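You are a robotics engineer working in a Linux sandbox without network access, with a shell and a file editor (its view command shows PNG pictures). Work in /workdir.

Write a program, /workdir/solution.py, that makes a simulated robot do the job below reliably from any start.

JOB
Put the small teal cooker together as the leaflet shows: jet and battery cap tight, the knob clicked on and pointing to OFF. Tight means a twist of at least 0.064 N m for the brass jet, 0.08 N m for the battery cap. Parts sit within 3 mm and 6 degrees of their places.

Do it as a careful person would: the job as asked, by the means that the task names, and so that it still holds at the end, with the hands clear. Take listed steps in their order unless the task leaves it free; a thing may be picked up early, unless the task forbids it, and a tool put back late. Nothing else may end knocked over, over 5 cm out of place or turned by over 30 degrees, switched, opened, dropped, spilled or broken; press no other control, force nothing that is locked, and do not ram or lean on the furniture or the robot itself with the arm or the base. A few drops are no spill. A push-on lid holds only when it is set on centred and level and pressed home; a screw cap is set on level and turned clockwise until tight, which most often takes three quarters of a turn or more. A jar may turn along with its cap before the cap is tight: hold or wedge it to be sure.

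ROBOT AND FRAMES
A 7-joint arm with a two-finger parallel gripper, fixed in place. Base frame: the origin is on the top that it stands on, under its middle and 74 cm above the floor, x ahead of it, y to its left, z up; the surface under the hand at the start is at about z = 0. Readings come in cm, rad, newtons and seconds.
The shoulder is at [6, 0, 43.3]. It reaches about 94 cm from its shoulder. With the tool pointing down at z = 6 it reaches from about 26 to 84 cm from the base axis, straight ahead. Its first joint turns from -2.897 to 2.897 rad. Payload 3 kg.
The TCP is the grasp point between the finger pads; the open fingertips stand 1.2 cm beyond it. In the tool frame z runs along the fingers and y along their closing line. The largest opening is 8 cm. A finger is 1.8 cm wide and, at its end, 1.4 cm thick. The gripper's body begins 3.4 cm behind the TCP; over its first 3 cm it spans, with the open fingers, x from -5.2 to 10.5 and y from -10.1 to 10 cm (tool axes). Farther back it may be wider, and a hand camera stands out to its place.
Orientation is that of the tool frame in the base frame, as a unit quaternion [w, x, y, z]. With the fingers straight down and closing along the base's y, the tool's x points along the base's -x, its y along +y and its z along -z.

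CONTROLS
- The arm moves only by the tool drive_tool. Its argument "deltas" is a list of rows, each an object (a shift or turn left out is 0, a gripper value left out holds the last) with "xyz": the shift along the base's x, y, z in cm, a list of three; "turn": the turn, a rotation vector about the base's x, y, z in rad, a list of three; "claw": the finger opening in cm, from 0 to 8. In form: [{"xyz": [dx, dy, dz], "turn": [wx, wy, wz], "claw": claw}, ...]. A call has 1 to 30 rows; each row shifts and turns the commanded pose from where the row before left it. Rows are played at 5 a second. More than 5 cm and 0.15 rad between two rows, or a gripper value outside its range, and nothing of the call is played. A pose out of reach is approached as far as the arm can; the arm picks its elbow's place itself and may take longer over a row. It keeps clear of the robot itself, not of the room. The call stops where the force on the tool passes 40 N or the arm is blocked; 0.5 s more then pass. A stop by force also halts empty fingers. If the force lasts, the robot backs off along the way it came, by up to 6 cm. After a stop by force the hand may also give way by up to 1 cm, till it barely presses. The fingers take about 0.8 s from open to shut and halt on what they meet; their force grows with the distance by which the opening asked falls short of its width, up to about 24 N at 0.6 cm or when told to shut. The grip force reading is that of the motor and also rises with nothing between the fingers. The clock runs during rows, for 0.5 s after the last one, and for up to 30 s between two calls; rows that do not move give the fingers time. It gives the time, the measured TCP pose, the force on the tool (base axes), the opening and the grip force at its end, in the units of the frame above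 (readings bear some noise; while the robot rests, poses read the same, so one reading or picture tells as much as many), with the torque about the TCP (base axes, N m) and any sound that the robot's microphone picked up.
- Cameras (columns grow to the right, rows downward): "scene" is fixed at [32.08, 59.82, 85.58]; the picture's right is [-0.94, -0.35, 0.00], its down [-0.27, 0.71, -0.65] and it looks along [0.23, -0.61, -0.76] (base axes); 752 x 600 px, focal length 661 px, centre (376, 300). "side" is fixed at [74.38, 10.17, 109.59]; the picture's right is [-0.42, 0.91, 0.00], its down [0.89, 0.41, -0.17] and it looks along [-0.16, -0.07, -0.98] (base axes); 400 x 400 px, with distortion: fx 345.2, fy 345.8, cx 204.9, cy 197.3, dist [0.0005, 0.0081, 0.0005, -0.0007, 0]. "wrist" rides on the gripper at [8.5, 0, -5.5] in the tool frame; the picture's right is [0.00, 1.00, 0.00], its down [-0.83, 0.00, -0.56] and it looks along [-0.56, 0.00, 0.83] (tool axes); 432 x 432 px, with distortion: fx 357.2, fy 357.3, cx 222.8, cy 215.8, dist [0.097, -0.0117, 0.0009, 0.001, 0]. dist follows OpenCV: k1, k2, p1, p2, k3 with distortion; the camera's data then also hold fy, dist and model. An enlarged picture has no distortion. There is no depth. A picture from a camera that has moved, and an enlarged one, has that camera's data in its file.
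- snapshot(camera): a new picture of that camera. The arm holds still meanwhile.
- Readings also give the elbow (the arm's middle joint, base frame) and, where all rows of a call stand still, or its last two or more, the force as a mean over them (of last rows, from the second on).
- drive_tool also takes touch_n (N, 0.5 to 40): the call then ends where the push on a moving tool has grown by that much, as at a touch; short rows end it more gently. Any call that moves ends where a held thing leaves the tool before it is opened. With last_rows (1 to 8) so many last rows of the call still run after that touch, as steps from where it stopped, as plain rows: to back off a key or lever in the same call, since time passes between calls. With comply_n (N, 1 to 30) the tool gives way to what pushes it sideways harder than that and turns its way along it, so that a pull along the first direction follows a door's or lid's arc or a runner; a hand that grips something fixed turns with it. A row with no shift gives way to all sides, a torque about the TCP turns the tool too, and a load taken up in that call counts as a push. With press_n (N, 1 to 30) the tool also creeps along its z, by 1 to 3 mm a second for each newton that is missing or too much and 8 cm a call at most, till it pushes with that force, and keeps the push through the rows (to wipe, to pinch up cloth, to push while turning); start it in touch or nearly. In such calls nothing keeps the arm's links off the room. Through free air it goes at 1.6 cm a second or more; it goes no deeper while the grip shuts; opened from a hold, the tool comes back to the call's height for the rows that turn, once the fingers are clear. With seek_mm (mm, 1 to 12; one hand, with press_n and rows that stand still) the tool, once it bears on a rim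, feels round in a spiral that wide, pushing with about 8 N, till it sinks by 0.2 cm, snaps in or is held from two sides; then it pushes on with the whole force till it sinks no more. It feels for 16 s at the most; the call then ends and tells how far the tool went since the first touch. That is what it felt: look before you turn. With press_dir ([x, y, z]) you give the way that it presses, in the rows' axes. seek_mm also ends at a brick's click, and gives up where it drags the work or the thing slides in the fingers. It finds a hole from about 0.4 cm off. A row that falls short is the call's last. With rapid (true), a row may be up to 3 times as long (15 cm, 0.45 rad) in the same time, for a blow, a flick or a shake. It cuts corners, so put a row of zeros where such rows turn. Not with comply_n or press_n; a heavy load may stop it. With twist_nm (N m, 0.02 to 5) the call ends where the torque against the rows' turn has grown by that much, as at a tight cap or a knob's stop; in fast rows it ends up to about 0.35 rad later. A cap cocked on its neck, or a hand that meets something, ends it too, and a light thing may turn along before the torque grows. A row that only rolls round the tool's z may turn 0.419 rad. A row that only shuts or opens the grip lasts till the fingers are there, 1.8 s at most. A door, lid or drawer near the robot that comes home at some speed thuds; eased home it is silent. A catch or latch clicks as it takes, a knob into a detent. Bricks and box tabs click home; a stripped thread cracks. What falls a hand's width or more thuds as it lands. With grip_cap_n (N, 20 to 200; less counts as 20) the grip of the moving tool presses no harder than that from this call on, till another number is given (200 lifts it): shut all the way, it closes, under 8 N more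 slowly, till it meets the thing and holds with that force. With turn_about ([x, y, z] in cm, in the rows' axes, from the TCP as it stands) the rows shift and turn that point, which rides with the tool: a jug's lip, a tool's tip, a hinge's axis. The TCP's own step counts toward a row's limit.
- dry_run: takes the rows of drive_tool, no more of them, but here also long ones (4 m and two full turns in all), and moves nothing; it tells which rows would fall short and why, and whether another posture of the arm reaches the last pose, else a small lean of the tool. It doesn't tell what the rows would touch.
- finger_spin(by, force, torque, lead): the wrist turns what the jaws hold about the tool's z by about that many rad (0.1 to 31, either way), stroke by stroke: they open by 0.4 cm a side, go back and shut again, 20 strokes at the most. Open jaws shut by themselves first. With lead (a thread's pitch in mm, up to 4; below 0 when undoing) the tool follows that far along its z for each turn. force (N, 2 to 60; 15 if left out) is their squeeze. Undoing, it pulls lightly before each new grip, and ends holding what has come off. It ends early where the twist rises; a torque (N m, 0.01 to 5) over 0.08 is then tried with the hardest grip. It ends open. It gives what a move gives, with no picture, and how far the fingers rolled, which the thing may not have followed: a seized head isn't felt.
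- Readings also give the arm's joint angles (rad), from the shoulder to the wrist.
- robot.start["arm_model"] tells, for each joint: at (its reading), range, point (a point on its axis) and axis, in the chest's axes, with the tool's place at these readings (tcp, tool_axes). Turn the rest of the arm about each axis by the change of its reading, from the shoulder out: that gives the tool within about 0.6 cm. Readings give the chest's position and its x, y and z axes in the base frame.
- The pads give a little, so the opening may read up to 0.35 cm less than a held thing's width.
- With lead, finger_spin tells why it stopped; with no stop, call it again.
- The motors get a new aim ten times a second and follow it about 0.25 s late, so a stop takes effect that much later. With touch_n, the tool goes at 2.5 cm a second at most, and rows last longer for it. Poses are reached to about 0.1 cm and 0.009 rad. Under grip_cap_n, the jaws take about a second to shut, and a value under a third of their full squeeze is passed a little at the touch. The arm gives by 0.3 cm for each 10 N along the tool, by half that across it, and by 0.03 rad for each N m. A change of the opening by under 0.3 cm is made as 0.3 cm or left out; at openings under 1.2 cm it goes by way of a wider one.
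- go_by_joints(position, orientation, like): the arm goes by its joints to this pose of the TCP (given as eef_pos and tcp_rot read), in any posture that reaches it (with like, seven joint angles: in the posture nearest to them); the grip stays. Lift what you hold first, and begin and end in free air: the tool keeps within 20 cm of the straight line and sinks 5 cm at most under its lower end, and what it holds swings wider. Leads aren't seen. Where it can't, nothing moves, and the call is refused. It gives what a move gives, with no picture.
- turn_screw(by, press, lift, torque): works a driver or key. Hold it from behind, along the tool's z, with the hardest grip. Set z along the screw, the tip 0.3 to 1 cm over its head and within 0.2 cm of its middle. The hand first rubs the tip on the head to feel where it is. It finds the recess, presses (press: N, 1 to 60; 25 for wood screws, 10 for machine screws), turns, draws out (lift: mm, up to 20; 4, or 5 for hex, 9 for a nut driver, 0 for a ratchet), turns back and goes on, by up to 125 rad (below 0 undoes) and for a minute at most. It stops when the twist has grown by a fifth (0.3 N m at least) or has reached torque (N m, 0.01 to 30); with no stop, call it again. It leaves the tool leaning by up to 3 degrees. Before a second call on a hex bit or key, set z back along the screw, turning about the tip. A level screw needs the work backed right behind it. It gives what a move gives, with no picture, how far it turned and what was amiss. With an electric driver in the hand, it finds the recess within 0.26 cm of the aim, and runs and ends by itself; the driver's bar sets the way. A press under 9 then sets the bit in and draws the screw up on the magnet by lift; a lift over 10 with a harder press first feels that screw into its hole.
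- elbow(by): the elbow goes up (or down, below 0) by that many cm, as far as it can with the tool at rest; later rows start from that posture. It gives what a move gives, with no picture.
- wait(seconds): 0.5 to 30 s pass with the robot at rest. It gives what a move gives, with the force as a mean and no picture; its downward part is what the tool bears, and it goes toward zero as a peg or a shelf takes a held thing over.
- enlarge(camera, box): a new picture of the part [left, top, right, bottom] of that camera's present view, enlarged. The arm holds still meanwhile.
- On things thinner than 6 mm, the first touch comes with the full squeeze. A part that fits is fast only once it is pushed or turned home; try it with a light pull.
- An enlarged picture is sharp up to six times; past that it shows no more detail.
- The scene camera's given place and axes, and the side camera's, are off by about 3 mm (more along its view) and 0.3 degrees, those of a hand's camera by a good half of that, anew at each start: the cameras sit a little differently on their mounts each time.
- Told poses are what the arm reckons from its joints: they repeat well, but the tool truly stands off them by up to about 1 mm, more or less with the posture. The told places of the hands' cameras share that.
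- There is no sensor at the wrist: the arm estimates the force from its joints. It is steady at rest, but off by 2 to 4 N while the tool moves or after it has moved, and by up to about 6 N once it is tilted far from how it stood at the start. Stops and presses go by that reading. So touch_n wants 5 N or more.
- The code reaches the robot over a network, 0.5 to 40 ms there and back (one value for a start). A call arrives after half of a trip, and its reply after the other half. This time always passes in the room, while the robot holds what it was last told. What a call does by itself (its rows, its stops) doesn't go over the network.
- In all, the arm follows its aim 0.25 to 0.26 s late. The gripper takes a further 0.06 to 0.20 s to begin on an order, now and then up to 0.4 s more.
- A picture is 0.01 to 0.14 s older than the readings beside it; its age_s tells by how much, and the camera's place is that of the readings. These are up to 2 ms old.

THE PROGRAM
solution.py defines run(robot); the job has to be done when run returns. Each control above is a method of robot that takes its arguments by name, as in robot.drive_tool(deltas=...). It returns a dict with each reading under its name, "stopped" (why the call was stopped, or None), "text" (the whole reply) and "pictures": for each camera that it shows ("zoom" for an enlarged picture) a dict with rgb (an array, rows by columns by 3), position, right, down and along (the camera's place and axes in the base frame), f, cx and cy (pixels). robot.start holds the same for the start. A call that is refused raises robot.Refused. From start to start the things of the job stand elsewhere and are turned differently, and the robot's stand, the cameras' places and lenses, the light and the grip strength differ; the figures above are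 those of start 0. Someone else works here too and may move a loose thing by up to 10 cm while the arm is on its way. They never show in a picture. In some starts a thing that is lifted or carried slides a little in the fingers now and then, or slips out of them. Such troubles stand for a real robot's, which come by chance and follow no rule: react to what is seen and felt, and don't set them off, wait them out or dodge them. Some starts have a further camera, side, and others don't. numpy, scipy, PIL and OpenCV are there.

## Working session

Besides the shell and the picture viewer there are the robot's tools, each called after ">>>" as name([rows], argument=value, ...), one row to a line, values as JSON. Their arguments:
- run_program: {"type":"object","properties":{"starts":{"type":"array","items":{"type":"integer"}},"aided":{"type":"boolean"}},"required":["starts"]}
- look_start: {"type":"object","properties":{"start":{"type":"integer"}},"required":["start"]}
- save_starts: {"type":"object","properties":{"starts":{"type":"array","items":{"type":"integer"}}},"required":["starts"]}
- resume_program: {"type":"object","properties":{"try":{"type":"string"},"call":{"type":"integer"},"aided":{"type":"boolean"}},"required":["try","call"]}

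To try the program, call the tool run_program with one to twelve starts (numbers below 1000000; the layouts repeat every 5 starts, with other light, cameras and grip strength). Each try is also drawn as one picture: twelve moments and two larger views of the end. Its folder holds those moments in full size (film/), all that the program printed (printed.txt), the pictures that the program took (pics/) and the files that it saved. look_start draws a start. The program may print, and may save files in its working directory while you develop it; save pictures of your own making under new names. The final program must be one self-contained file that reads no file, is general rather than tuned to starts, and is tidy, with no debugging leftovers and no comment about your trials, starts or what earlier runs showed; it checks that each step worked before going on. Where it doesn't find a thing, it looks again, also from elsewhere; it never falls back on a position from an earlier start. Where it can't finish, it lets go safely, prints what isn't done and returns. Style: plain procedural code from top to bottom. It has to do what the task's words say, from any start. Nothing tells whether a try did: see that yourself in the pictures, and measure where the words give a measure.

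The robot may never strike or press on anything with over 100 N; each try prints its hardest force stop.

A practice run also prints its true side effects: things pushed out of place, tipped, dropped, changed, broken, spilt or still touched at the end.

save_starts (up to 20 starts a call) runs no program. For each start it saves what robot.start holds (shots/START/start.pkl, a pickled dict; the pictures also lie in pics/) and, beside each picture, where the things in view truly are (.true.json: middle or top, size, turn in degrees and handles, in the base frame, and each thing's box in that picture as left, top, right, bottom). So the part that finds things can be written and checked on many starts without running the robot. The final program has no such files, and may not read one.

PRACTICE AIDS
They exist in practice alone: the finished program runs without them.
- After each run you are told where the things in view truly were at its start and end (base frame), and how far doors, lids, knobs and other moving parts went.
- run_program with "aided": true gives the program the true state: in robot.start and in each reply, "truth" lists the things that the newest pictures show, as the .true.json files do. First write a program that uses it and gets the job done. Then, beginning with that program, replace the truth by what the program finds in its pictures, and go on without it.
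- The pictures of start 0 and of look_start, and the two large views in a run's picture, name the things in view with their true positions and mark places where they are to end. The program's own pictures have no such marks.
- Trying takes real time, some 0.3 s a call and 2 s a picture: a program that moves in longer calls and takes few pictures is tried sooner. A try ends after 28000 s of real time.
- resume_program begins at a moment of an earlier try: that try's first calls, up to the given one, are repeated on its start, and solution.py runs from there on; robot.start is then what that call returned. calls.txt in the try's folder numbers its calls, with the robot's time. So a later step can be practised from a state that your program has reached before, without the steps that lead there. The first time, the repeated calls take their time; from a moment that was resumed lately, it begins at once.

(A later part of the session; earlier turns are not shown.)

```bash
cd /workdir && cat src/e_look.py
```

```text
# ---------------------------------------------------------------------------------------------- looking

GOOD_FIT = 0.3
EYE_ANGLE = 34


def camera_pose(picture):
    pose = shift(*picture['position'])
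    pose[:3, :3] = np.column_stack([picture['right'], picture['down'], picture['along']])
    return pose


def make_view(job, picture, pose, tool):
    """A picture with its camera, and the boxes of the robot that may hide things in it."""
    half, (plate, low, high) = job.opening / 2, job.boxes['plate']
    screens = [(plate, np.subtract(low, 0.4), np.add(high, 0.4)), (tool, (-2.4, -10.2, -11), (2.4, 10.2, -3.5))]
    for side in (tool, tool @ turn(z=180)):
        screens += [(side, (-1, half - 0.05, -1.2), (1, half + 1.5, 1.25)),
                    (side, (-1.1, half + 0.5, -3.6), (1.1, half + 2.7, -1))]
    return SimpleNamespace(rgb=picture['rgb'], pose=pose, f=picture['f'], fields={}, screens=screens,
                           centre=np.array([picture['cx'], picture['cy']]), size=np.array(picture['rgb'].shape[1::-1]))


def look(job, point=None, radius=0.0, camera='wrist'):
    """A new picture, enlarged round a point where one is given."""
    whole = job.robot.start['pictures'][camera]
    size = np.array(whole['rgb'].shape[1::-1])
    middle, half = size / 2, size / 2
    if point is not None:
        pose = job.tool @ job.eye if camera == 'wrist' else camera_pose(whole)
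        depth = max((point - place_of(pose)) @ pose[:3, 2], 1)
        half = size / size.min() * np.clip(radius / depth * whole['f'], size.min() / 12, size.min() / 2)
        middle = np.clip(project(make_view(job, whole, pose, job.tool), point), half, size - half)
    box = np.round(np.r_[middle - half, middle + half]).astype(int).tolist()
    picture = job.robot.enlarge(camera=camera, box=box)['pictures']['zoom']
    return make_view(job, picture, camera_pose(picture) @ (job.mount if camera == 'wrist' else np.eye(4)), job.tool)


def neighbours(job, name, pose):
    return [(SHAPES[other], place) for other, place in job.things.items()
            if other != name and apart(pose, place) < SHAPES[name].radius + SHAPES[other].radius + 8]


def middle_of(name, pose):
    return moved(pose, np.array([[0, 0, SHAPES[name].height / 2]]))[0]


def lowest_z(name, pose):
    return moved(pose, SHAPES[name].points)[..., 2].min(-1)


def extent(name):
    return np.hypot(SHAPES[name].radius, SHAPES[name].height / 2)


def measure(job, name, guess, reach, frame=None):
    """The pose of a thing near a guess and its score, from a new picture of the hand's camera."""
    view = look(job, middle_of(name, guess), 1.1 * extent(name) + max(reach[:3]))
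    return fit(view, name, guess, reach, neighbours(job, name, guess), frame)


def expected_view(job, tool):
    """The view of the hand's camera from a tool pose, without a picture of its own."""
    return make_view(job, job.robot.start['pictures']['wrist'], tool @ job.eye, tool)


def points_in_sight(job, name, pose):
    """How many of a thing's edge points the hand's camera would see at a pose."""
    return in_sight(expected_view(job, job.tool), SHAPES[name], pose, neighbours(job, name, pose)).sum()


def drawn_towards(job, name, pose, expected, known=(1, 1, 1)):
    """A measured pose, slid along the line of sight towards the expected one as far as its distance is unsure.

    known marks the axes along which the expected pose counts.
    """
    sight = middle_of(name, pose) - place_of(job.tool @ job.eye)
    gap = middle_of(name, expected) - middle_of(name, pose)
    return shift(*sight * np.clip((gap * known) @ sight / ((sight * known) @ sight), -0.02, 0.02)) @ pose


def inward(job, point):
    """The heading from a point towards the arm's first joint."""
    return np.degrees(np.arctan2(*(job.arm.points[0] - point)[1::-1]))


def move_to_view(job, point, distance, yaw=0, lean=EYE_ANGLE):
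    """Put the hand's camera at a distance from a point, with the tool as near to this yaw and lean as will do."""
    options = lattice(np.arange(-180, 180, 20), [0, 17, EYE_ANGLE, 48], [1, 1.2])
    tools = np.array([shift(*point) @ tool_axes(inward(job, point) + yaw + swing, slant)
                      @ shift(*-place_of(job.eye) - scale * distance * job.eye[:3, 2])
                      for swing, slant, scale in options])
    costs = strain(job.arm, tools) + np.abs(options - [0, lean, 1]) @ [0.01, 0.02, 4]
    costs[clearance(job, tools, job.opening) < 2] = np.inf
    travel_to_best(job, tools[:, None], costs)


def ground_points(view, pixels, z):
    rays = np.column_stack([(pixels - view.centre) / view.f, np.ones(len(pixels))]) @ view.pose[:3, :3].T
    return place_of(view.pose) + rays * ((z - view.pose[2, 3]) / np.minimum(rays[:, 2:], -0.05))


def cooker_guesses(job, view):
    """Poses at which the deck's outline best covers a teal patch of the picture."""
    cells = lattice(np.arange(-90.0, 100), np.arange(-95.0, 95), [DECK])
    colours = sample(cv2.GaussianBlur(view.rgb, (0, 0), 1.5), project(view, cells)).astype(np.float32)
    red, green, blue = colours.T
    teal = np.clip(((green + blue) / 2 - red) / (green + 12) * 4 - 0.2, 0, 1) * (green > 0.85 * blue)
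    around = lattice(np.arange(-27.0, 28), np.arange(-27.0, 28), [0.5])
    best = []
    for yaw in range(0, 180, 5):
        gaps = box_distance(turn(z=yaw), (-12.5, -14.5, -99), (12.5, 14.5, 99), around)
        deck, border = gaps < 0, (gaps > 1) & (gaps < 7)
        kernel = (deck / deck.sum() - 0.8 * border / border.sum()).reshape(55, 55)
        scores = cv2.filter2D(teal.reshape(190, 190), -1, kernel).ravel()
        scores *= np.abs(np.linalg.norm(cells[:, :2] - job.arm.points[0][:2], axis=1) - 52) < 28
        best.append((scores.max(), *cells[scores.argmax(), :2], yaw))
    score, x, y, yaw = max(best)
    return [shift(x, y) @ turn(z=yaw + flip) @ shift(y=3) for flip in (0, 180)] if score > 0.15 else []


def spot_cooker(job):
    """The cooker's rough pose from the first camera that shows it, or None."""
    for camera in ('scene', 'side', 'wrist'):
        guesses = cooker_guesses(job, look(job, camera=camera)) if camera in job.robot.start['pictures'] else []
        if guesses:
            view = look(job, moved(guesses[0], np.array([[0, -3, DECK]]))[0], 23, camera)
            pose, score = max((fit(view, 'cooker', guess, [2.5, 2.5, 0.3, 0.2, 0.2, 8]) for guess in guesses),
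                              key=lambda result: result[1])
            if score > GOOD_FIT:
                return level(pose)
    return None


def put_cooker(job, pose):
    """Note the cooker's pose, which its features and the parts fitted to it share."""
    change = pose @ np.linalg.inv(job.things.get('cooker', pose))
    job.things.update({name: change @ job.things[name] for name in job.done})
    job.things.update({name: pose @ place for name, place in FEATURES.items()}, cooker=pose)
    job.boxes['cooker'] = (pose, (-12.5, -17.5, 0), (12.5, 11.5, DECK))
    job.boxes.setdefault('leaflet', (pose @ shift(y=13) @ turn(x=-36), (-26, 0, 0), (26, 14, 33)))
    job.boxes.setdefault('wall', (pose, (-99, 40, 0), (99, 99, 99)))


def topmost(job, feature):
    """The last part that has been fitted on a feature of the cooker and hides it, else the feature itself."""
    return ([feature] + [name for name in job.done if name != 'pot rest'
                         and apart(FEATURES[feature], shift(*PARTS[name].site)) < 1])[-1]


def swing_aside(job, angle):
    """Take the arm out of the cameras' way by turning it gently about its first joint."""
    hub = shift(*job.arm.points[0])
    start = shift(z=max(0, 38 - job.tool[2, 3])) @ job.tool
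    go_straight(job, start)
    path = [hub @ turn(z=part) @ np.linalg.inv(hub) @ start for part in np.linspace(0, angle, 15)]
    follow(job, path, touch_n=12)


def survey_cooker(job):
    """Take the cooker's pose from above, by the things on its three sites. Returns whether they were seen.

    Once the work has begun, one site may be hidden by the part that is being fitted.
    """
    move_to_view(job, moved(job.things['cooker'], np.array([[0, -7, DECK]]))[0], 30)
    pairs = []
    for feature, site in FEATURES.items():
        name = topmost(job, feature)
        pose, score = measure(job, name, job.things[name], [1.8, 1.8, 0.02, 0.1, 0.1, 0])
        if score > GOOD_FIT:
            pairs.append((complex(*site[:2, 3]), complex(*pose[:2, 3])))
    if len(pairs) < (2 if job.done else 3):
        return False
    ours, theirs = np.transpose(pairs)
    yaw = np.angle(np.vdot(ours - ours.mean(), theirs - theirs.mean()))
    origins = theirs - ours * np.exp(1j * yaw)
    if np.abs(origins - origins.mean()).max() > 0.1 * len(pairs):
        return False
    put_cooker(job, shift(origins.mean().real, origins.mean().imag) @ turn(z=np.degrees(yaw)))
    return True


def find_cooker(job):
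    """Find the cooker where it was last seen, else from afar."""
    if 'cooker' in job.things and survey_cooker(job):
        return
    for swing in (0, 25, -50, 75):
        if swing:
            swing_aside(job, swing)
        pose = spot_cooker(job)
        if pose is not None:
            put_cooker(job, shift(z=-pose[2, 3]) @ pose)
            if survey_cooker(job):
                return
    raise Setback('the cooker was not found')


def calibrate_camera(job):
    """Find how far the hand's camera sits off its told place, from views of the burner's boss from four sides."""
    axes, places = [], []
    for yaw, lean in ((0, 30), (-90, 0), (50, 0), (140, 0)):
        move_to_view(job, place_of(job.things['boss']), 16, yaw, lean)
        pose, score = measure(job, 'boss', job.things['boss'], [0.7, 0.7, 0.4, 0.1, 0.1, 0])
        if score < GOOD_FIT:
            raise Setback('the boss was not seen')
        axes.append((job.tool @ job.eye)[:3, :3])
        places.append(place_of(pose))
    matrix = np.vstack([np.hstack([np.eye(3), -axis]) for axis in axes] + [[0, 0, 0.5, 0, 0, 0]])
    values = np.r_[np.ravel(places), 0.5 * FEATURES['boss'][2, 3]]
    answer = np.linalg.lstsq(matrix, values, rcond=None)[0]
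    if np.abs(matrix @ answer - values).max() > 0.2:
        raise Setback('the views of the boss disagree')
    job.mount = job.mount @ shift(*answer[3:])
    put_cooker(job, shift(*answer[:2]) @ turn(z=heading(job.things['cooker'])))


def unscreened(view):
    """A view as it would be without the robot in the way and without a border."""
    return SimpleNamespace(**{**vars(view), 'screens': [], 'centre': view.centre + 1000, 'size': view.size + 2000})


def oddness(view, name, pose):
    """What is taken off a fit's score where the part's top face doesn't show the colour of its material."""
    radius, z, tone = BATTERY_BAND if name == 'battery' and lies_on_side(pose) else TOP_FACES[name]
    around = ring_points(SHAPES[name].radius + 0.8, 0, 40) + np.r_[middle_of(name, pose)[:2], lowest_z(name, pose)]
    face, ground = (np.median(sample(view.rgb, project(view, points)), 0)
                    for points in (moved(pose, ring_points(radius, z, 40)), around))
    warmth, lightness = (face[0] - face[2]) / (face[0] + face[2] + 10), face.sum() / (ground.sum() + 1)
    is_right = {'golden': warmth > 0.25, 'grey': warmth < 0.25, 'dark': warmth < 0.25 and lightness < 0.9,
                'light': warmth < 0.25 and lightness > (0.7 if is_upright(pose) else 0.3)}[tone]
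    return 0.0 if is_right else 0.2


def overlaps(name, points, things):
    """Whether a part at these points would lie in one of the given things."""
    hits = np.zeros(len(points), bool)
    for other, place in things.items():
        small, large = sorted(SHAPES[thing].radius for thing in (name, other))
        distances = np.linalg.norm(points[:, :2] - place[:2, 3], axis=1)
        is_hollow = 'pot rest' in (name, other)
        hits |= np.abs(distances - large + 0.5) < small if is_hollow else distances < 0.8 * small + large
    return hits


def likely_places(job, view, name, taken, attitude):
    """The free places in a wide picture at which a part's edges find the most support, with their scores."""
    shape = SHAPES[name]
    axis = np.arange(4, view.rgb.shape[0] - 3, 2.5)
    pixels = lattice(axis, axis)
    points, on_deck = ground_points(view, pixels, BOARD), ground_points(view, pixels, DECK)
    over_cooker = box_distance(*job.boxes['cooker'], on_deck) < 0.01
    points[over_cooker] = on_deck[over_cooker]
    poses = offsets(np.hstack([points, 0 * points])) @ attitude
    tiles = (4 * pixels // view.rgb.shape[0]) @ [4, 1]
    scores = np.zeros(len(poses))
    for tile in np.unique(tiles):
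        seen = in_sight(unscreened(view), shape, shift(*np.median(points[tiles == tile], 0)) @ attitude)
        few = np.flatnonzero(seen & ~(shape.is_straight & (shape.period > 60)))
        few = few[::len(few) // 50 + 1]
        scores[tiles == tile] = support(view, poses[tiles == tile], shape.points[few], shape.tangents[few], 1.6)
    scores[overlaps(name, points, taken)] = 0
    peaks = np.flatnonzero(scores == maximum_filter(scores.reshape(len(axis), -1), 9).ravel())
    peaks = peaks[np.argsort(-scores[peaks])][:20]
    scores = scores[peaks] - [oddness(view, name, pose) for pose in poses[peaks]]
    return [(scores[index], poses[peaks[index]]) for index in np.argsort(-scores)[:3] if scores[index] > 0.1]


def identify(view, name, guess, reach):
    """A part's pose near a guess, its score less what speaks against it, and the number of its points in sight."""
    pose, score = fit(view, name, guess, [reach, reach, 0.05, 0.1, 0.1, 180 * bool(SHAPES[name].period)])
    seen, whole = (in_sight(sight, SHAPES[name], pose).sum() for sight in (view, unscreened(view)))
    return level(pose), score * min(1, 1.25 * seen / whole) - oddness(view, name, pose), seen


def search(job, point, distance, yaw=0):
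    """Look at the ground round a point and note the parts that lie there.

    Where fits compete for a place, the one wins that explains the most edges. Small parts come last, on the
    places that are left.
    """
    move_to_view(job, point, distance, yaw)
    view = look(job)
    taken = {name: job.things[name] for name in job.done + ['stem', 'battery tube']}
    loose = [name for name in PARTS if name not in (*job.done, job.held)
             and not (name in job.things and not in_sight(view, SHAPES[name], job.things[name]).any())]
    for are_small, least in ((False, 0.35), (True, 0.17)):
        fits = [(name, *identify(view, name, guess, 0.3)) for name in loose if (SHAPES[name].radius < 1) == are_small
                for _, guess in likely_places(job, view, name, taken, np.eye(4))]
        for name, pose, score, _ in sorted(fits, key=lambda entry: (least - 0.1 - entry[2]) * entry[3]):
            if score < least or name in taken or overlaps(name, place_of(pose)[None], taken)[0]:
                continue
            if name not in job.things or apart(pose, job.things[name]) > 0.5:
                pose, score, _ = identify(look(job, middle_of(name, pose), 1.1 * extent(name) + 1), name, pose, 0.4)
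                if score < GOOD_FIT:
                    continue
                job.things[name] = pose
                if pose[2, 3] < BOARD + 1:
                    job.homes.append(place_of(pose))
            taken[name] = job.things[name]
    return view


def attitudes(name):
    """The ways in which a part may lie on level ground after a fall: upright, tipped, on its side, upside down."""
    shape = SHAPES[name]
    kinds = [(0, 1), (22, 6), (180, 1)] + [(55, 10), (90, 20)] * int(shape.radius < 3)
    poses = [turn(z=360 * k / count) @ turn(y=angle) @ turn(z=30 * (name == 'jet')) @ shift(z=-shape.height / 2)
             for angle, count in kinds for k in range(count)]
    return [shift(z=-lowest_z(name, pose)) @ pose for pose in poses]


def without_others(job, view, name):
    """A view whose edges are blanked out where they belong to known things other than this part."""
    mask = np.ones(view.rgb.shape[:2], np.float32)
    for other, pose in job.things.items():
        if other not in (name, 'cooker'):
            shape = SHAPES[other]
            size = 1.5 + 0.12 * view.f / np.linalg.norm(place_of(pose - view.pose))
            for pixel in project(view, moved(pose, shape.points[in_sight(view, shape, pose)])):
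                cv2.circle(mask, tuple(pixel.astype(int).tolist()), int(size), 0, -1)
    fields = {blur: edge_field(view, blur) * mask[..., None] for blur in (1.6, 2, 3)}
    return SimpleNamespace(**{**vars(view), 'fields': fields})


def sight_frame(view, point):
    """A frame at a point with its z along the camera's line of sight."""
    x, y, z = point - place_of(view.pose)
    return shift(*point) @ turn(z=np.degrees(np.arctan2(y, x))) @ turn(y=np.degrees(np.arctan2(np.hypot(x, y), z)))


def judged(views, name, pose, score):
    """A fit with its merit, the score less what speaks against it, and its weight, which grows with its edges."""
    shape, shares, cells = SHAPES[name], [], 0
    for view in views:
        seen = in_sight(view, shape, pose)
        shares.append(seen.sum() / max(in_sight(unscreened(view), shape, pose).sum(), 1))
        cells += len(np.unique(project(view, moved(pose, shape.points[seen])) // (view.size / 36), axis=0))
    merit = score * min(1, 1.25 * np.mean(shares)) - np.mean([oddness(view, name, pose) for view in views])
    return SimpleNamespace(pose=pose, merit=merit, weight=(merit - 0.15) * np.sqrt(cells), views=views)


def fallen_places(job, view, name):
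    """The distinct points of a wide picture at which a part most likely lies, flat or on its side."""
    bare = without_others(job, view, name)
    guesses = [pair for attitude in attitudes(name) for pair in likely_places(job, bare, name, {}, attitude)]
    chosen = []
    for _, pose in sorted(guesses, key=lambda pair: -pair[0]):
        gaps = [np.linalg.norm(middle_of(name, pose) - middle_of(name, other)) for other in chosen]
        alike = sum(lies_on_side(other) == lies_on_side(pose) for other in chosen)
        if min(gaps, default=99) > 1 + extent(name) / 2 and alike < 2:
            chosen.append(pose)
    return [middle_of(name, pose) for pose in chosen]


def reduced(view):
    """A view at a third of its size, in which a rough guess is drawn onto its edges more easily."""
    rgb = cv2.resize(view.rgb, None, fx=1 / 3, fy=1 / 3, interpolation=cv2.INTER_AREA)
    return SimpleNamespace(rgb=rgb, pose=view.pose, f=view.f / 3, fields={}, screens=view.screens,
                           centre=view.centre / 3, size=view.size / 3)


def fit_any_way(job, views, name, point):
    """The best fit to all views of a part with its middle near a point, in any attitude."""
    shape, small = SHAPES[name], [reduced(view) for view in views]
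    bare = without_others(job, small[0], name)
    frame, size = sight_frame(views[0], point), 0.5 + 0.2 * extent(name) if len(views) == 1 else 0.2
    fits = []
    for attitude in attitudes(name):
        guess = shift(*point - middle_of(name, attitude)) @ attitude
        guess = fit(bare, name, guess, [size, size, 0, 7, 7, 180 if shape.period else 7], (), frame)[0]
        fits.append(judged(small, name, *polish(small, shape, guess, np.array([2, 2, 2, 40, 40, 40]), (), frame)))
    fits = [judged(views, name, *polish(views, shape, rough.pose, np.array([1, 1, 1, 15, 15, 15]), (), frame))
            for rough in sorted(fits, key=lambda entry: -entry.weight)[:6]]
    return max(fits, key=lambda entry: entry.weight)


def examine(job, view, name):
    """Find how a part lies that was dropped or pushed, at whatever height and in whatever attitude.

    The likeliest places in a wide view are enlarged, and the best of them are looked at from two more sides.
    """
    points = [middle_of(name, job.things.get(name, job.last_seen[name]))]
    points += [] if name in job.things else fallen_places(job, view, name)
    fits = [fit_any_way(job, [look(job, point, 1.1 * extent(name) + 1.5)], name, point) for point in points]
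    for first in sorted((entry for entry in fits if entry.merit > GOOD_FIT), key=lambda entry: -entry.weight)[:2]:
        middle, views, placed = middle_of(name, first.pose), list(first.views), []
        frame = sight_frame(views[0], middle)
        for yaw in (70, -70):
            move_to_view(job, middle, 13 + 2 * extent(name), yaw, 0)
            views.append(look(job, middle, 1.1 * extent(name) + 2))
            pose, _ = fit(reduced(views[-1]), name, first.pose, [0.2, 0.2, 3, 7, 7, 7], (), frame)
            placed.append(middle_of(name, pose))
        best = max((fit_any_way(job, views, name, point) for point in placed), key=lambda entry: entry.weight)
        if name in job.things:
            reach, standing = np.array([0.3, 0.3, 0.02, 0.1, 0.1, 3]), job.things[name]
            standing = judged(views, name, *polish(views, SHAPES[name], standing, reach, (), standing))
            best = standing if standing.merit > best.merit - 0.04 else best
        if best.merit > GOOD_FIT:
            job.things[name] = best.pose
            return


def find_parts(job, wanted):
    """Search until the wanted parts are found: where they were last seen, beside the cooker, then farther round."""
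    cooker = job.things['cooker']
    views = [(job.last_seen[name], distance, yaw) for name in wanted if name in job.last_seen
             for distance, yaw in ((30, 0), (40, 70))]
    places = [(28, -3), (-28, -3), (30, 7), (-28, -12), (0, -4), (40, -6), (-40, -3), (18, -14), (-18, 6), (0, -22)]
    views += [(cooker @ shift(x, y), 36, yaw) for yaw in (0, 70) for x, y in places]
    for pose, distance, yaw in views:
        if all(name in job.things for name in wanted):
            return
        try:
            missing = [name for name in wanted if name in job.last_seen and name not in job.things]
            view = search(job, np.r_[pose[:2, 3], BOARD], distance, yaw)
            for name in missing:
                examine(job, view, name)
        except Setback as setback:
            print(f'One view is left out: {setback}.')
```

```bash
cd /workdir && cat src/f_steps.py; cat my/sm.sh
```

```text
# ---------------------------------------------------------------------------------------------- handling

def spins(period):
    """Turns about the z axis in steps of a period, or in small steps where any turn will do."""
    return np.array([turn(z=angle) for angle in np.arange(0, 360, period or 10)])


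def twist_reach(name):
    """How far a part's turn about its axis is searched when it is looked at again, in degrees."""
    return {0: 0, 60: 30, 90: 45, 360: 30}[SHAPES[name].period]


def grip_on(name, lean, tips):
    """The tool's pose in a part's frame while it holds the part."""
    corner = 1.2 * np.cos(np.radians(lean)) + 0.9 * np.sin(np.radians(abs(lean)))
    return shift(PARTS[name].offset, 0, tips + corner) @ tool_axes(0, lean)


def seat_of(job, name):
    """The pose at which a part comes to rest on the cooker, with its x towards the back, where OFF is."""
    return job.things['cooker'] @ shift(*PARTS[name].site, PARTS[name].seat) @ turn(z=90)


def things_under(job, name, pose):
    """The things that a part at a pose lies on, in or against."""
    points = moved(pose, SHAPES[name].points[::5])
    names = [other for other, place in job.things.items()
             if apart(place, pose) < 1 or shape_distance(SHAPES[other], place, points).min() < -0.2]
    return names + ['ground'] + [other for other, box in job.boxes.items() if other in ('cooker', 'holder')
                                 and box_distance(*box, place_of(pose)[None])[0] < 0.3]


def fingertip_height(tools, opening):
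    """The height of the fingertips' lowest corner."""
    return moved(tools, lattice([-0.9, 0.9], [-opening / 2 - 1.2, opening / 2 + 1.2], [1.2]))[..., 2].min(-1)


def hover_over(job, name, leans):
    """Go to a pose just short of the best grip on a part. Returns the tool's pose for that grip.

    A part that doesn't stand upright is taken at any lean, with the fingertips kept above its lowest point.
    """
    part, pose, period = PARTS[name], job.things[name], SHAPES[name].period
    options = [(spin @ grip_on(name, lean, tips), 0.03 * abs(lean) + (lean < 0) + 3 * (tips - part.tips[0]))
               for spin in spins(period * (part.has_flats and not lies_on_side(pose))) for tips in part.tips
               for lean in (leans if is_upright(pose) else range(-160, 161, 8))]
    grips, costs = map(np.array, zip(*options))
    tools = pose @ grips
    floor = lowest_z(name, pose) + (0.1 if is_upright(pose) else 0.2)
    rises = (floor - fingertip_height(tools, job.opening)).clip(min=0)
    tools[:, 2, 3] += rises
    is_usable = (rises < 1.1) & (tilt(tools) > 110) & (np.abs(tools[:, 2, 1]) < 0.45)
    grips, tools, costs = grips[is_usable], tools[is_usable], (costs + rises + 6 * np.abs(tools[:, 2, 1]))[is_usable]
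    if not is_usable.any():
        raise NoWay(f'the {name} offers no grip')
    choices = np.stack([backed_off(tools), tools, shift(z=1.5) @ tools], 1)
    gaps = np.min([clearance(job, choices[:, k], job.opening, things_under(job, name, pose)) for k in range(3)], 0)
    costs += strain(job.arm, tools) + strain(job.arm, choices[:, 0]) + 2 * np.maximum(0, 1.5 - gaps)
    if period == 360:
        costs += strain(job.arm, seat_of(job, name) @ grips).clip(max=20)
    return tools[travel_to_best(job, choices, np.where(gaps > 0, costs, np.inf))]


def backed_off(tools):
    """Poses from which the hand comes to low grips, and to which it draws back: behind and above them."""
    ahead = tools[..., :3, 2] * [1, 1, 0]
    behind = tools @ shift(z=-4)
    behind[..., :3, 3] += [0, 0, 1.5] - 2 * ahead
    return behind


def get_clear(job):
    """Lift the hand off its work: straight up, or backwards where the robot's stand is in the way."""
    below = [pose[2, 3] + SHAPES[name].height for name, pose in job.things.items()
             if name not in ('cooker', job.held) and apart(pose, job.tool) < SHAPES[name].radius + 3]
    lowest = lowest_z(job.held, job.things[job.held]) if job.held else job.tool[2, 3] - 1.5
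    raised = shift(z=np.clip(max(below + [4]) + 1.5 - lowest, 0, 12)) @ job.tool
    balls = hand_balls(job, job.opening)[len(BODY_BALLS):]
    rising = moved(line(job.tool, raised, [0.3, 0.6, 1]), balls[:, :3])
    if lowest > 5 or (box_distance(*job.boxes['plate'], rising) - balls[:, 3]).min() > 2:
        go_straight(job, raised)
        return
    behind = backed_off(job.tool)
    if job.held:
        go_straight(job, shift(z=max(0, 2.45 - lowest)) @ job.tool)
    go_straight(job, shift(*place_of(behind - job.tool) * [0.4, 0.4, 0.1]) @ job.tool)
    go_straight(job, behind)


def reach_for(job, name, leans):
    """Bring the open jaws round a part, and make sure that it lies between them. Returns the pose for its grip."""
    stands = is_upright(job.things[name])
    if stands:
        job.things[name] = level(job.things[name])
    set_jaws(job, PARTS[name].width + PLAY)
    goal, touches = hover_over(job, name, leans), 0
    for reach, least in ((0.8, GOOD_FIT if stands else 0.22), (0.5, 0.22), (0.4, 0.22), (0.4, 0.22), (0.4, 0.22)):
        before = job.things[name]
        if points_in_sight(job, name, before) > 40:
            pose, score = measure(job, name, before, [reach, reach, 0.005, 0.1, 0.1, twist_reach(name) * stands],
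                                  shift(*place_of(before)))
            if score < least:
                break
            job.things[name] = level(pose) if stands else pose
        if PARTS[name].has_flats and stands:
            goal = job.things[name] @ np.linalg.inv(before) @ goal
        else:
            goal = shift(*place_of(job.things[name] - before)) @ goal
        if is_near(job.tool, goal, 0.2, 5):
            return goal
        if is_near(job.tool, goal, 4, 180) or not feel_towards(job, goal @ shift(z=-3.3), 0.5):
            touches += feel_towards(job, goal, 0.4)
        if touches == 2 and is_near(job.tool, goal, 0.8, 5):
            goal = shift(z=job.tool[2, 3] + 0.1 - goal[2, 3]) @ goal
    get_clear(job)
    lose(job, name)
    raise Setback(f'the {name} is not where it was seen')


def comes_loose(job):
    """Whether what the jaws hold follows a short pull. Where it doesn't, the hand goes back."""
    push = job.push
    nudge(job, [(0, 0, 0.35)] * 2)
    is_loose = push - job.push < 11
    if not is_loose:
        nudge(job, [(0, 0, -0.35)] * 2)
    return is_loose


def pick_up(job, name):
    reach_for(job, name, PARTS[name].leans)
    set_jaws(job, 0)
    grip = np.linalg.inv(job.tool) @ job.things[name]
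    if abs(job.opening - PARTS[name].width) > 0.25 or not comes_loose(job):
        set_jaws(job, PARTS[name].width + PLAY)
        get_clear(job)
        lose(job, name)
        raise Setback(f'the jaws did not take up the {name} as they should')
    if name == 'battery':
        job.boxes.setdefault('holder', (job.things[name], (-1.2, -1.2, 0), (1.2, 1.2, 1.2)))
    job.setbacks_in_hand = job.snaps = 0
    job.held, job.grip = name, shift(y=-grip[1, 3]) @ grip
    job.things[name] = job.tool @ job.grip
    get_clear(job)


def lean_of_grip(job):
    """The tool's lean against the held part's axis, in degrees."""
    return np.degrees(np.arctan2(job.grip[0, 2], -job.grip[2, 2]))


def free_spots(job, name, shunned=None):
    """The places on the boards, between those where parts have lain, that leave a part the most room.

    Where it is to be moved away from a shunned pose, only places that are wholly free count.
    """
    radius = SHAPES[name].radius
    spots = np.array([(first + second) / 2 for first in job.homes for second in job.homes
                      if np.linalg.norm(first - second) < 25 and tuple(first) <= tuple(second)]).reshape(-1, 3)
    gaps = [box_distance(*job.boxes[box], spots) for box in {'cooker', 'holder'} & set(job.boxes)]
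    gaps += [np.linalg.norm(spots[:, :2] - middle_of(other, pose)[:2], axis=1) - extent(other)
             for other, pose in job.things.items() if other not in (name, 'cooker')]
    if shunned is not None:
        gaps.append(np.linalg.norm(spots - place_of(shunned), axis=1) - 8)
    room = np.min(gaps, 0) - radius
    costs = np.maximum(0, 5 - room) + 0.03 * np.linalg.norm(spots - place_of(job.tool), axis=1)
    costs += np.maximum(0, 22 - np.linalg.norm((spots - job.arm.points[0])[:, :2], axis=1))
    return [spots[number] for number in np.argsort(costs) if shunned is None or room[number] > 0][:5]


def put_down(job, shunned=None):
    """Set a held part down on a free spot: upright, or on its side where the grip allows no more."""
    if job.held is None:
        return
    name = job.held
    axes = np.array([tool_axes(yaw, lean) for yaw, lean in lattice(np.arange(0, 360, 30), np.arange(-48, 67, 3))])
    errors = np.abs(tilt(axes @ job.grip) - 90 * (abs(lean_of_grip(job)) > 95))
    axes, errors = axes[errors < 25], errors[errors < 25]
    axes[:, :2, 3] = -moved(axes @ job.grip, np.array([[0, 0, SHAPES[name].height / 2]]))[:, 0, :2]
    axes[:, 2, 3] = -np.minimum(lowest_z(name, axes @ job.grip), fingertip_height(axes, job.opening + PLAY))
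    spots = free_spots(job, name, shunned)
    if not spots:
        raise NoWay(f'there is no free spot for the {name}')
    tools = np.concatenate([shift(*spot) @ axes for spot in spots])
    gaps = clearance(job, tools, job.opening + PLAY, ['ground'])
    costs = strain(job.arm, tools) + np.add.outer(0.2 * np.arange(len(spots)), 0.25 * errors).ravel()
    costs += 2 * np.maximum(0, 1.5 - gaps)
    goal = tools[travel_to_best(job, np.stack([shift(z=3) @ tools, tools], 1), np.where(gaps > 0.2, costs, np.inf))]
    feel_towards(job, shift(z=0.6) @ goal, 0.4)
    feel_towards(job, shift(z=-0.1) @ goal, 0.13)
    job.held = None
    set_jaws(job, PARTS[name].width + PLAY)
    get_clear(job)
    pose = job.things[name]
    if tilt(pose) < 30:
        job.things[name] = shift(z=BOARD - pose[2, 3]) @ level(pose)
    else:
        lose(job, name)


def locate(job, name):
    if name not in job.things:
        find_parts(job, [name])
        if name not in job.things:
            raise Setback(f'the {name} was not found')


def make_room(job, name):
    """Move the nearest loose part that can be taken away from a part that the hand cannot get at."""
    pose = job.things[name]
    gaps = {other: shape_distance(SHAPES[other], job.things[other], middle_of(name, pose)[None])[0]
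            for other in PARTS if other in job.things and other not in (name, *job.done)}
    for other in sorted((other for other in gaps if gaps[other] < 11 and free_spots(job, other, pose)), key=gaps.get):
        try:
            pick_up(job, other)
        except NoWay:
            continue
        put_down(job, pose)
        return
    lose(job, name)
    raise NoWay(f'the hand cannot get at the {name}')


def fetch(job, name):
    """Get a part into the fingers in a grip that it can be fitted with; stand it up or make room as needed."""
    for _ in range(5):
        locate(job, name)
        try:
            pick_up(job, name)
        except NoWay:
            make_room(job, name)
            continue
        if PARTS[name].least_lean < lean_of_grip(job) < max(PARTS[name].leans) + 5:
            return
        put_down(job)
    raise Setback(f'no good grip on the {name} was found')


def measure_grip(job):
    """See where the held part sits along the jaws' line, whether it has slid in the fingers, and how far.

    A wide slide is believed only where it explains clearly more of the picture's edges.
    """
    name, expected = job.held, job.things[job.held]
    twist = {'jet': 0.5, 'pot rest': 0.5, 'mixing tube': 4}.get(name, twist_reach(name))
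    pose, score = measure(job, name, expected, [0.3, 0.15, 0.3, 0.5, 4, twist], level(job.tool))
    if score < 0.5:
        slid, slid_score = measure(job, name, expected, [0.9, 0.07, 1.2, 0.5, 24, min(twist, 1)], level(job.tool))
        weight, slid_weight = score * points_in_sight(job, name, pose), slid_score * points_in_sight(job, name, slid)
        if score < GOOD_FIT or slid_weight > 1.2 * weight:
            pose, score = slid, slid_score
    if score < GOOD_FIT:
        raise Setback(f'the {name} is not seen clearly in the fingers')
    grip = np.linalg.inv(job.tool) @ drawn_towards(job, name, pose, expected)
    job.grip = shift(y=grip[1, 3] - job.grip[1, 3]) @ job.grip
    if not is_near(grip, job.grip, 0.1, 2):
        job.grip = grip
    job.things[name] = job.tool @ job.grip


def peeking_offset(job, guide, above):
    """The shift of the tool, from a pose above the site, that shows the camera most of the guide."""
    best = (-np.inf, None)
    for back, up in lattice([-3, -1.5, 0, 1.5, 3, 4.5, 6], [0, 2, 4]):
        tool = shift(*level(above)[:3, :3] @ [-back, 0, up]) @ above
        others = [(SHAPES[name], job.things[name]) for name in job.done if name != guide]
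        others.append((SHAPES[job.held], tool @ job.grip))
        share = in_sight(expected_view(job, tool), SHAPES[guide], job.things[guide], others).mean()
        best = max(best, (share - 0.012 * (abs(back) + up), np.linalg.inv(above) @ tool), key=lambda pair: pair[0])
    return best[1]


def carry_to_cooker(job, name):
    """Bring the held part over its place. Returns its seat as measured there, and the lift that clears the site."""
    part = PARTS[name]
    seats = seat_of(job, name) @ spins(0 if name == 'jet' else SHAPES[name].period)
    top = max(pose[2, 3] + SHAPES[other].height for other, pose in job.things.items()
              if other not in (name, 'cooker', 'boss') and apart(pose, seats[0]) < 1) if job.done else part.entry
    lift = shift(z=max(top, DECK) + 0.9 - part.seat)
    held_from = np.linalg.inv(job.grip)
    peek = peeking_offset(job, part.guide, lift @ seats[0] @ held_from)
    choices = np.stack([lift @ seats @ held_from @ peek, lift @ seats @ held_from,
                        shift(z=max(0, part.entry - 2.5 - part.seat)) @ seats @ held_from], 1)
    gaps = np.minimum(clearance(job, choices[:, 0], job.opening),
                      clearance(job, choices[:, 2], job.opening + PLAY, things_under(job, name, seats[0])))
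    costs = strain(job.arm, choices[:, 0]) + strain(job.arm, choices[:, 2]) + 2 * np.maximum(0, 1.5 - gaps)
    seat = seats[travel_to_best(job, choices, np.where(gaps > 0, costs, np.inf))]
    guide, score = measure(job, part.guide, job.things[part.guide], [0.5, 0.5, 0.05, 0.1, 0.1, 0])
    if score < GOOD_FIT:
        job.cooker_in_doubt = True
        raise Setback(f'the {part.guide} is not where it was seen')
    correction = shift(*(guide - seat)[:2, 3])
    put_cooker(job, correction @ job.things['cooker'])
    return correction @ seat, lift


def set_down(job, name):
    """Lower the held part onto its place until it bears, let it go and see how it lies.

    Where it bears too high, the tool feels round for the way in.
    """
    part = PARTS[name]
    seat, lift = carry_to_cooker(job, name)
    measure_grip(job)
    for _ in range(3):
        goal = seat @ np.linalg.inv(job.grip)
        go_straight(job, lift @ goal)
        feel_towards(job, shift(z=part.entry + 0.4 - part.seat) @ goal, 0.3)
        feel_towards(job, shift(z=-0.5) @ goal, 0.13)
        measure_grip(job)
        if job.things[name][2, 3] > part.release:
            feel_round(job)
            measure_grip(job)
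        if job.things[name][2, 3] < part.release:
            job.held = None
            set_jaws(job, part.width + PLAY)
            inspect(job, name, seat)
            return
        get_clear(job)
        measure_grip(job)
    job.cooker_in_doubt = True
    raise Setback(f'the {name} does not go into its place')


def is_seen_at(job, name, expected):
    """Measure how a part lies near a pose, from a second side where it seems amiss. Returns whether it was seen."""
    middle = middle_of(name, expected)
    for swing in (0, 80):
        move_to_view(job, middle, 12 + 2 * extent(name), heading(job.tool) - inward(job, middle) + swing, 0)
        pose, score = measure(job, name, expected, [0.5, 0.5, 0.7, 5, 5, twist_reach(name)])
        if score > 0.4:
            job.things[name] = drawn_towards(job, name, pose, expected, known=(0, 0, 1))
            if lies_in_place(job, name, expected[2, 3] + 0.2):
                break
    return score > 0.4


def inspect(job, name, expected):
    """Draw the open hand back and see how a part lies."""
    get_clear(job)
    if not is_seen_at(job, name, expected):
        lose(job, name)
        raise Setback(f'the {name} is not seen in its place')


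def is_fast(job, name):
    """Whether a part was last seen screwed down on its thread or snapped onto its stem."""
    part, pose = PARTS[name], job.things[name]
    is_caught = pose[2, 3] < (part.seat + part.end) / 2 if part.pitch else name == 'knob' and job.snaps > 0
    return is_caught and job.held != name and apart(pose, seat_of(job, name)) < 0.8


def lies_in_place(job, name, highest):
    """Whether a part was last seen centred, level and rightly turned on its site, no higher than given."""
    if name not in job.things or job.held == name:
        return False
    pose, period = np.linalg.inv(seat_of(job, name)) @ job.things[name], SHAPES[name].period
    twist = (heading(pose) + period / 2) % period - period / 2 if period >= 90 else 0
    is_centred = apart(pose, np.eye(4)) < 0.25 + 0.02 * SHAPES[name].radius or is_fast(job, name)
    is_down = PARTS[name].end - 0.25 < job.things[name][2, 3] < highest
    is_turned_right = abs(twist) < (3 if name == 'knob' and not is_fast(job, name) else 5)
    return is_centred and is_down and is_turned_right and tilt(pose) < 4.5


def screw_home(job, name):
    """Turn a part that sits on its thread clockwise until the twist has risen well past its torque.

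    Where the fingers slide round it instead, they squeeze harder and ask for a smaller margin. The cooker stands
    loose, so it is measured anew where the part has moved aside.
    """
    part = PARTS[name]
    feel_towards(job, reach_for(job, name, leans=(0,)), 0.13)
    for margin, force in ((1.6, 15), (1.6, 15), (1.6, 15), (1.3, 60), (1.1, 60)):
        reply = take_in(job, job.robot.finger_spin(by=20, force=force, torque=margin * part.torque, lead=part.pitch))
        if reply['stopped']:
            break
    set_jaws(job, part.width + PLAY)
    inspect(job, name, shift(z=part.end - job.things[name][2, 3]) @ job.things[name])
    if 'torque asked for' not in str(reply['stopped']):
        raise Setback(f'the {name} did not come tight')
    job.cooker_in_doubt = apart(job.things[name], seat_of(job, name)) > 0.2


def click_home(job, name):
    """Press on the knob with the shut fingertips, a little harder each time, until it snaps onto its stem."""
    knob = job.things[name]
    set_jaws(job, 0)
    tools = np.array([level(knob) @ shift(z=SHAPES[name].height + 1.2) @ tool_axes(yaw) for yaw in (0, 180)])
    choices = np.stack([shift(z=2) @ tools, tools], 1)
    goal = tools[travel_to_best(job, choices, strain(job.arm, tools))]
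    go_straight(job, shift(z=0.7) @ goal)
    feel_towards(job, shift(z=-0.6) @ goal, 0.13)
    depth, snaps = 0.0, job.snaps
    while job.snaps == snaps and job.push < 32 and depth < 2:
        depth += 0.15
        nudge(job, [(0, 0, -0.15)])
    nudge(job, [(0, 0, (depth + 0.5) / 3)] * 3)
    set_jaws(job, 5)
    inspect(job, name, knob)
    if not job.snaps:
        fetch(job, name)
        raise Setback(f'the {name} did not click')


def fit_part(job, name):
    """One step of the leaflet, taken up at whatever stage it has reached."""
    part = PARTS[name]
    if job.held != name or job.cooker_in_doubt or job.setbacks_in_hand > 1:
        put_down(job)
    locate(job, name)
    pose = job.things[name]
    is_on_site = job.held is None and apart(pose, seat_of(job, name)) < 1.5
    if job.cooker_in_doubt or is_on_site:
        find_cooker(job)
        job.cooker_in_doubt = False
    if is_on_site and not is_fast(job, name):
        is_seen_at(job, name, shift(z=part.seat - pose[2, 3]) @ level(pose))
    if not is_fast(job, name) and not lies_in_place(job, name, part.seat + 0.2):
        if job.held is None:
            fetch(job, name)
        set_down(job, name)
        if not lies_in_place(job, name, part.seat + 0.2):
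            raise Setback(f'the {name} does not lie as it should')
    if part.pitch:
        screw_home(job, name)
    if name == 'knob':
        click_home(job, name)
    if not lies_in_place(job, name, part.end + 0.2):
        raise Setback(f'the {name} is not home')
    job.done.append(name)


def persist(job, step, *arguments, tries=7):
    """Try a step until it works. Returns whether it did."""
    for attempt in range(tries):
        try:
            if attempt:
                get_clear(job)
            step(job, *arguments)
            return True
        except (Setback, job.robot.Refused) as setback:
            job.setbacks_in_hand = job.setbacks_in_hand + 1 if job.held else 0
            print(f'Setback: {setback}.')
    return False


def begin(robot):
    """The state of the job at its start."""
    model, chest = robot.start['arm_model'], np.array(robot.start['chest position'])
    tool = shift(*(chest + model['tcp']))
    tool[:3, :3] = Rotation.from_matrix(np.transpose(model['tool_axes'])).as_matrix()
    low, high = np.transpose(model['range'])
    arm = SimpleNamespace(at=np.array(model['at']), low=low, high=high, points=chest + model['point'], tool=tool,
                          axes=model['axis'] / np.linalg.norm(model['axis'], axis=1, keepdims=True))
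    plate = (shift(*arm.points[0] - [0, 0, 33.3]), (-30, -12.5, -3), (8.7, 21.5, 0))
    ground = (np.eye(4), (-999, -999, -99), (999, 999, BOARD))
    job = SimpleNamespace(robot=robot, arm=arm, mount=np.eye(4), boxes={'plate': plate, 'ground': ground}, things={},
                          last_seen={}, homes=[], done=[], held=None, grip=None, setbacks_in_hand=0,
                          snaps=0, cooker_in_doubt=False)
    take_in(job, robot.start)
    job.eye = np.linalg.inv(job.tool) @ camera_pose(robot.start['pictures']['wrist'])
    return job


def run(robot):
    job = begin(robot)
    if persist(job, find_cooker, tries=2) and persist(job, calibrate_camera, tries=3):
        find_parts(job, list(PARTS))
        for name in PARTS:
            if not persist(job, fit_part, name):
                break
            print(f'The {name} is in place.')
    persist(job, put_down, tries=2)
    persist(job, get_clear, tries=1)
    missing = [name for name in PARTS if name not in job.done]
    print(f'Not done: {", ".join(missing)}.' if missing else 'The cooker is put together.')
# short summary of a batch: setbacks, odd stops, final offsets
for d in $(ls -d /workdir/runs/$1*); do echo "== $(basename $d) $(grep END $d/log.txt) seeks $(grep -c SEEK $d/log.txt)"; grep -E "CRASH|Error|passed its|blocked|HELD.*true tilt ([3-9]|[1-9][0-9])|> make_room|DRY" $d/log.txt | sed -E 's/J \[[^]]*\]//' | cut -c1-${C:-130}; done
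```

```bash
cd /workdir && cat my/dev.py; cat my/x9.py; ls runs | tail -14; ls runs/047_start70 2>/dev/null || ls -d runs/047*
```

```text
# ---- dev only
import pickle as _pk, time as _time, builtins as _b, traceback as _tb
_LOG=open('log.txt','a'); _N=[0]; _T=[0.0]; _C=[0]; _TRUTH={}; _JOB=[None]
FULL={'jet':'brass jet','mixing tube':'mixing tube','air collar':'copper air collar','spill dish':'spill dish','burner cup':'burner cup','flame ring':'brass flame ring','burner disc':'black burner disc','battery':'spark battery','battery cap':'battery cap','dial ring':'chrome dial ring','knob':'pointer knob','pot rest':'black pot rest'}
def _log(*a): _b.print('%d %.0f'%(_C[0],_T[0]),*a,file=_LOG,flush=True)
def print(*a): _log('PRINT',*a); _b.print(*a)
def _f(v,n=2): return '['+' '.join('%.*f'%(n,x) for x in v)+']'
class _Proxy:
    def __init__(s,r): s._r=r; s.start=r.start; s.Refused=r.Refused
    def __getattr__(s,k):
        f=getattr(s._r,k)
        def g(**kw):
            r=f(**kw); _C[0]+=1; _T[0]=r.get('time_s',_T[0])
            for t in r.get('truth',[]): _TRUTH[t['name']]=(_C[0],t)
            if 'eef_pos' in r:
                ex=' '.join(l for l in r['text'].split('\n') if l.startswith(('heard','out of','fingers rolled','strokes','seek','felt','press')))
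                _log('.',k,len(kw.get('deltas',[])),'touch' if 'touch_n' in kw else 'SEEK' if 'seek_mm' in kw else '',_f(r['eef_pos']),'F',_f(r['contact_force'],1),'op',r['opening'],'J',_f(r['joint angles']),ex,('STOP '+r['stopped'][:70]) if r['stopped'] else '')
            elif k=='dry_run' and 'would fall short' in r: _log('DRY',r['text'][:150])
            return r
        return g
_fit,_measure,_begin,_look=fit,measure,begin,look
def look(job,*a,**k):
    v=_look(job,*a,**k); _N[0]+=1; v.n=_N[0]; v.call=_C[0]
    _pk.dump(dict(png=cv2.imencode('.png',v.rgb)[1],pose=v.pose,f=v.f,centre=v.centre,screens=v.screens,things=dict(job.things),boxes=dict(job.boxes),held=job.held,tool=job.tool,args=(a,k)),open('v%03d.pkl'%v.n,'wb'))
    return v
def fit(view,name,guess,reach,others=(),pivot=None):
    if not hasattr(view,'n'): return _fit(view,name,guess,reach,others,pivot)
    t=_time.process_time(); pose,s=_fit(view,name,guess,reach,others,pivot); d=np.linalg.inv(guess)@pose
    who=_tb.extract_stack()[-3].name.replace('is_seen_at','inspect') if _tb.extract_stack()[-2].name=='measure' else 'closeup' if view.f>400 and _tb.extract_stack()[-2].name=='identify' else '-'+_tb.extract_stack()[-2].name
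    tr=_TRUTH.get(FULL.get(name)); e=''
    if tr and tr[0]==view.call: e='TRUE err '+_f(place_of(pose)-np.r_[tr[1]['centre'][:2],tr[1]['foot_top_z'][0]])+' tilt %s yaw %s'%(tr[1]['tilt'],tr[1]['yaw'])
    _log('FIT' if who[0]!='-' else 'fit','v%d'%view.n,who,'|'+name+'|','s %.2f'%s,_f(place_of(pose)),'yaw %.1f tilt %.1f'%(heading(pose),tilt(pose)),'d',_f(place_of(d)),'t %.1f'%(_time.process_time()-t),e)
    _pk.dump((view.n,who,name,guess,reach,pivot,pose,s),open('fits.pkl','ab'))
    return pose,s
def _wrap(n):
    f=globals()[n]
    def g(job,*a,**k):
        if n!='measure_grip': _log('>',n,*[x for x in a if isinstance(x,str)])
        if n=='fit_part': _pk.dump({k:v for k,v in vars(job).items() if k!='robot'},open('job_%d.pkl'%_C[0],'wb'))
        _g=job.grip; r=f(job,*a,**k)
        if n=='measure_grip' and job.held:
            tr=_TRUTH.get(FULL[job.held])
            if tr and tr[0]==_C[0]:
                e=place_of(job.things[job.held])-np.r_[tr[1]['centre'][:2],tr[1]['foot_top_z'][0]]
                _log('HELD' if abs(e).max()>.2 or tr[1]['tilt']>2 or not is_near(job.grip,_g,.2,2) else 'held',job.held,'err',_f(e),'true tilt',tr[1]['tilt'],'est tilt %.1f'%tilt(job.things[job.held]),'change',_f(place_of(np.linalg.inv(_g)@job.grip)))
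        if n=='hover_over': _log('GRIP',a[0],'yaw %.0f lean %.0f'%(heading(job.tool),180-tilt(job.tool)))
        if n=='calibrate_camera': _log('MOUNT',_f(place_of(job.mount),3),_f(place_of(job.things['cooker'])),'%.2f'%heading(job.things['cooker']))
        return r
    globals()[n]=g
for _n in 'measure_grip find_cooker calibrate_camera search fit_part hover_over pick_up set_down screw_home click_home put_down make_room examine fetch'.split(): _wrap(_n)
_run=run
def run(robot):
    t=_time.time()
    try: _run(_Proxy(robot))
    except Exception: _log('CRASH',_tb.format_exc()); _b.print('CRASH')
    if 'brass jet' in _TRUTH and 'small teal cooker' in _TRUTH:
        o=np.array(_TRUTH['brass jet'][1]['centre']); y=_TRUTH['small teal cooker'][1]['yaw']
        _log('FINAL yaw',y,' '.join('%s(%.1f,%.1f,z%.1f,t%d,y%d)'%(n.split()[-1][:4],*(np.array(t['centre'][:2])-o[:2]),t['centre'][2],t['tilt'],t['yaw']) for n in PARTS for t in [_TRUTH.get(FULL[n],(0,None))[1]] if t))
    _log('END real %.0f cpu %.0f'%(_time.time()-t,_time.process_time()))

_pr=print
def print(*a):
    _log('PRINT',*a)
    if not str(a[0]).endswith('in place.'): _b.print(str(a[0])[:110])
046_start68
046_start69
047_start70
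047_start71
047_start72
047_start73
047_start74
047_start75
047_start76
047_start77
047_start78
047_start79
047_start80
047_start81
calls.txt
film
film.png
fits.pkl
job_108.pkl
job_132.pkl
job_157.pkl
job_180.pkl
job_203.pkl
job_226.pkl
job_253.pkl
job_259.pkl
job_310.pkl
job_334.pkl
job_374.pkl
job_40.pkl
job_85.pkl
log.txt
pics
printed.txt
solution.py
v001.pkl
v002.pkl
v003.pkl
v004.pkl
v005.pkl
v006.pkl
v007.pkl
v008.pkl
v009.pkl
v010.pkl
v011.pkl
v012.pkl
v013.pkl
v014.pkl
v015.pkl
v016.pkl
v017.pkl
v018.pkl
v019.pkl
v020.pkl
v021.pkl
v022.pkl
v023.pkl
v024.pkl
v025.pkl
v026.pkl
v027.pkl
v028.pkl
v029.pkl
v030.pkl
v031.pkl
v032.pkl
v033.pkl
v034.pkl
v035.pkl
v036.pkl
v037.pkl
v038.pkl
v039.pkl
v040.pkl
v041.pkl
v042.pkl
v043.pkl
v044.pkl
v045.pkl
v046.pkl
v047.pkl
v048.pkl
v049.pkl
v050.pkl
v051.pkl
v052.pkl
v053.pkl
v054.pkl
v055.pkl
v056.pkl
v057.pkl
v058.pkl
v059.pkl
v060.pkl
v061.pkl
v062.pkl
v063.pkl
v064.pkl
v065.pkl
v066.pkl
v067.pkl
v068.pkl
v069.pkl
v070.pkl
v071.pkl
v072.pkl
v073.pkl
v074.pkl
v075.pkl
v076.pkl
v077.pkl
v078.pkl
v079.pkl
v080.pkl
v081.pkl
v082.pkl
v083.pkl
v084.pkl
v085.pkl
v086.pkl
v087.pkl
v088.pkl
v089.pkl
v090.pkl
v091.pkl
v092.pkl
v093.pkl
v094.pkl
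v095.pkl
v096.pkl
v097.pkl
v098.pkl
v099.pkl
v100.pkl
v101.pkl
v102.pkl
v103.pkl
v104.pkl
v105.pkl
v106.pkl
v107.pkl
v108.pkl
v109.pkl
v110.pkl
v111.pkl
v112.pkl
v113.pkl
v114.pkl
v115.pkl
v116.pkl
```

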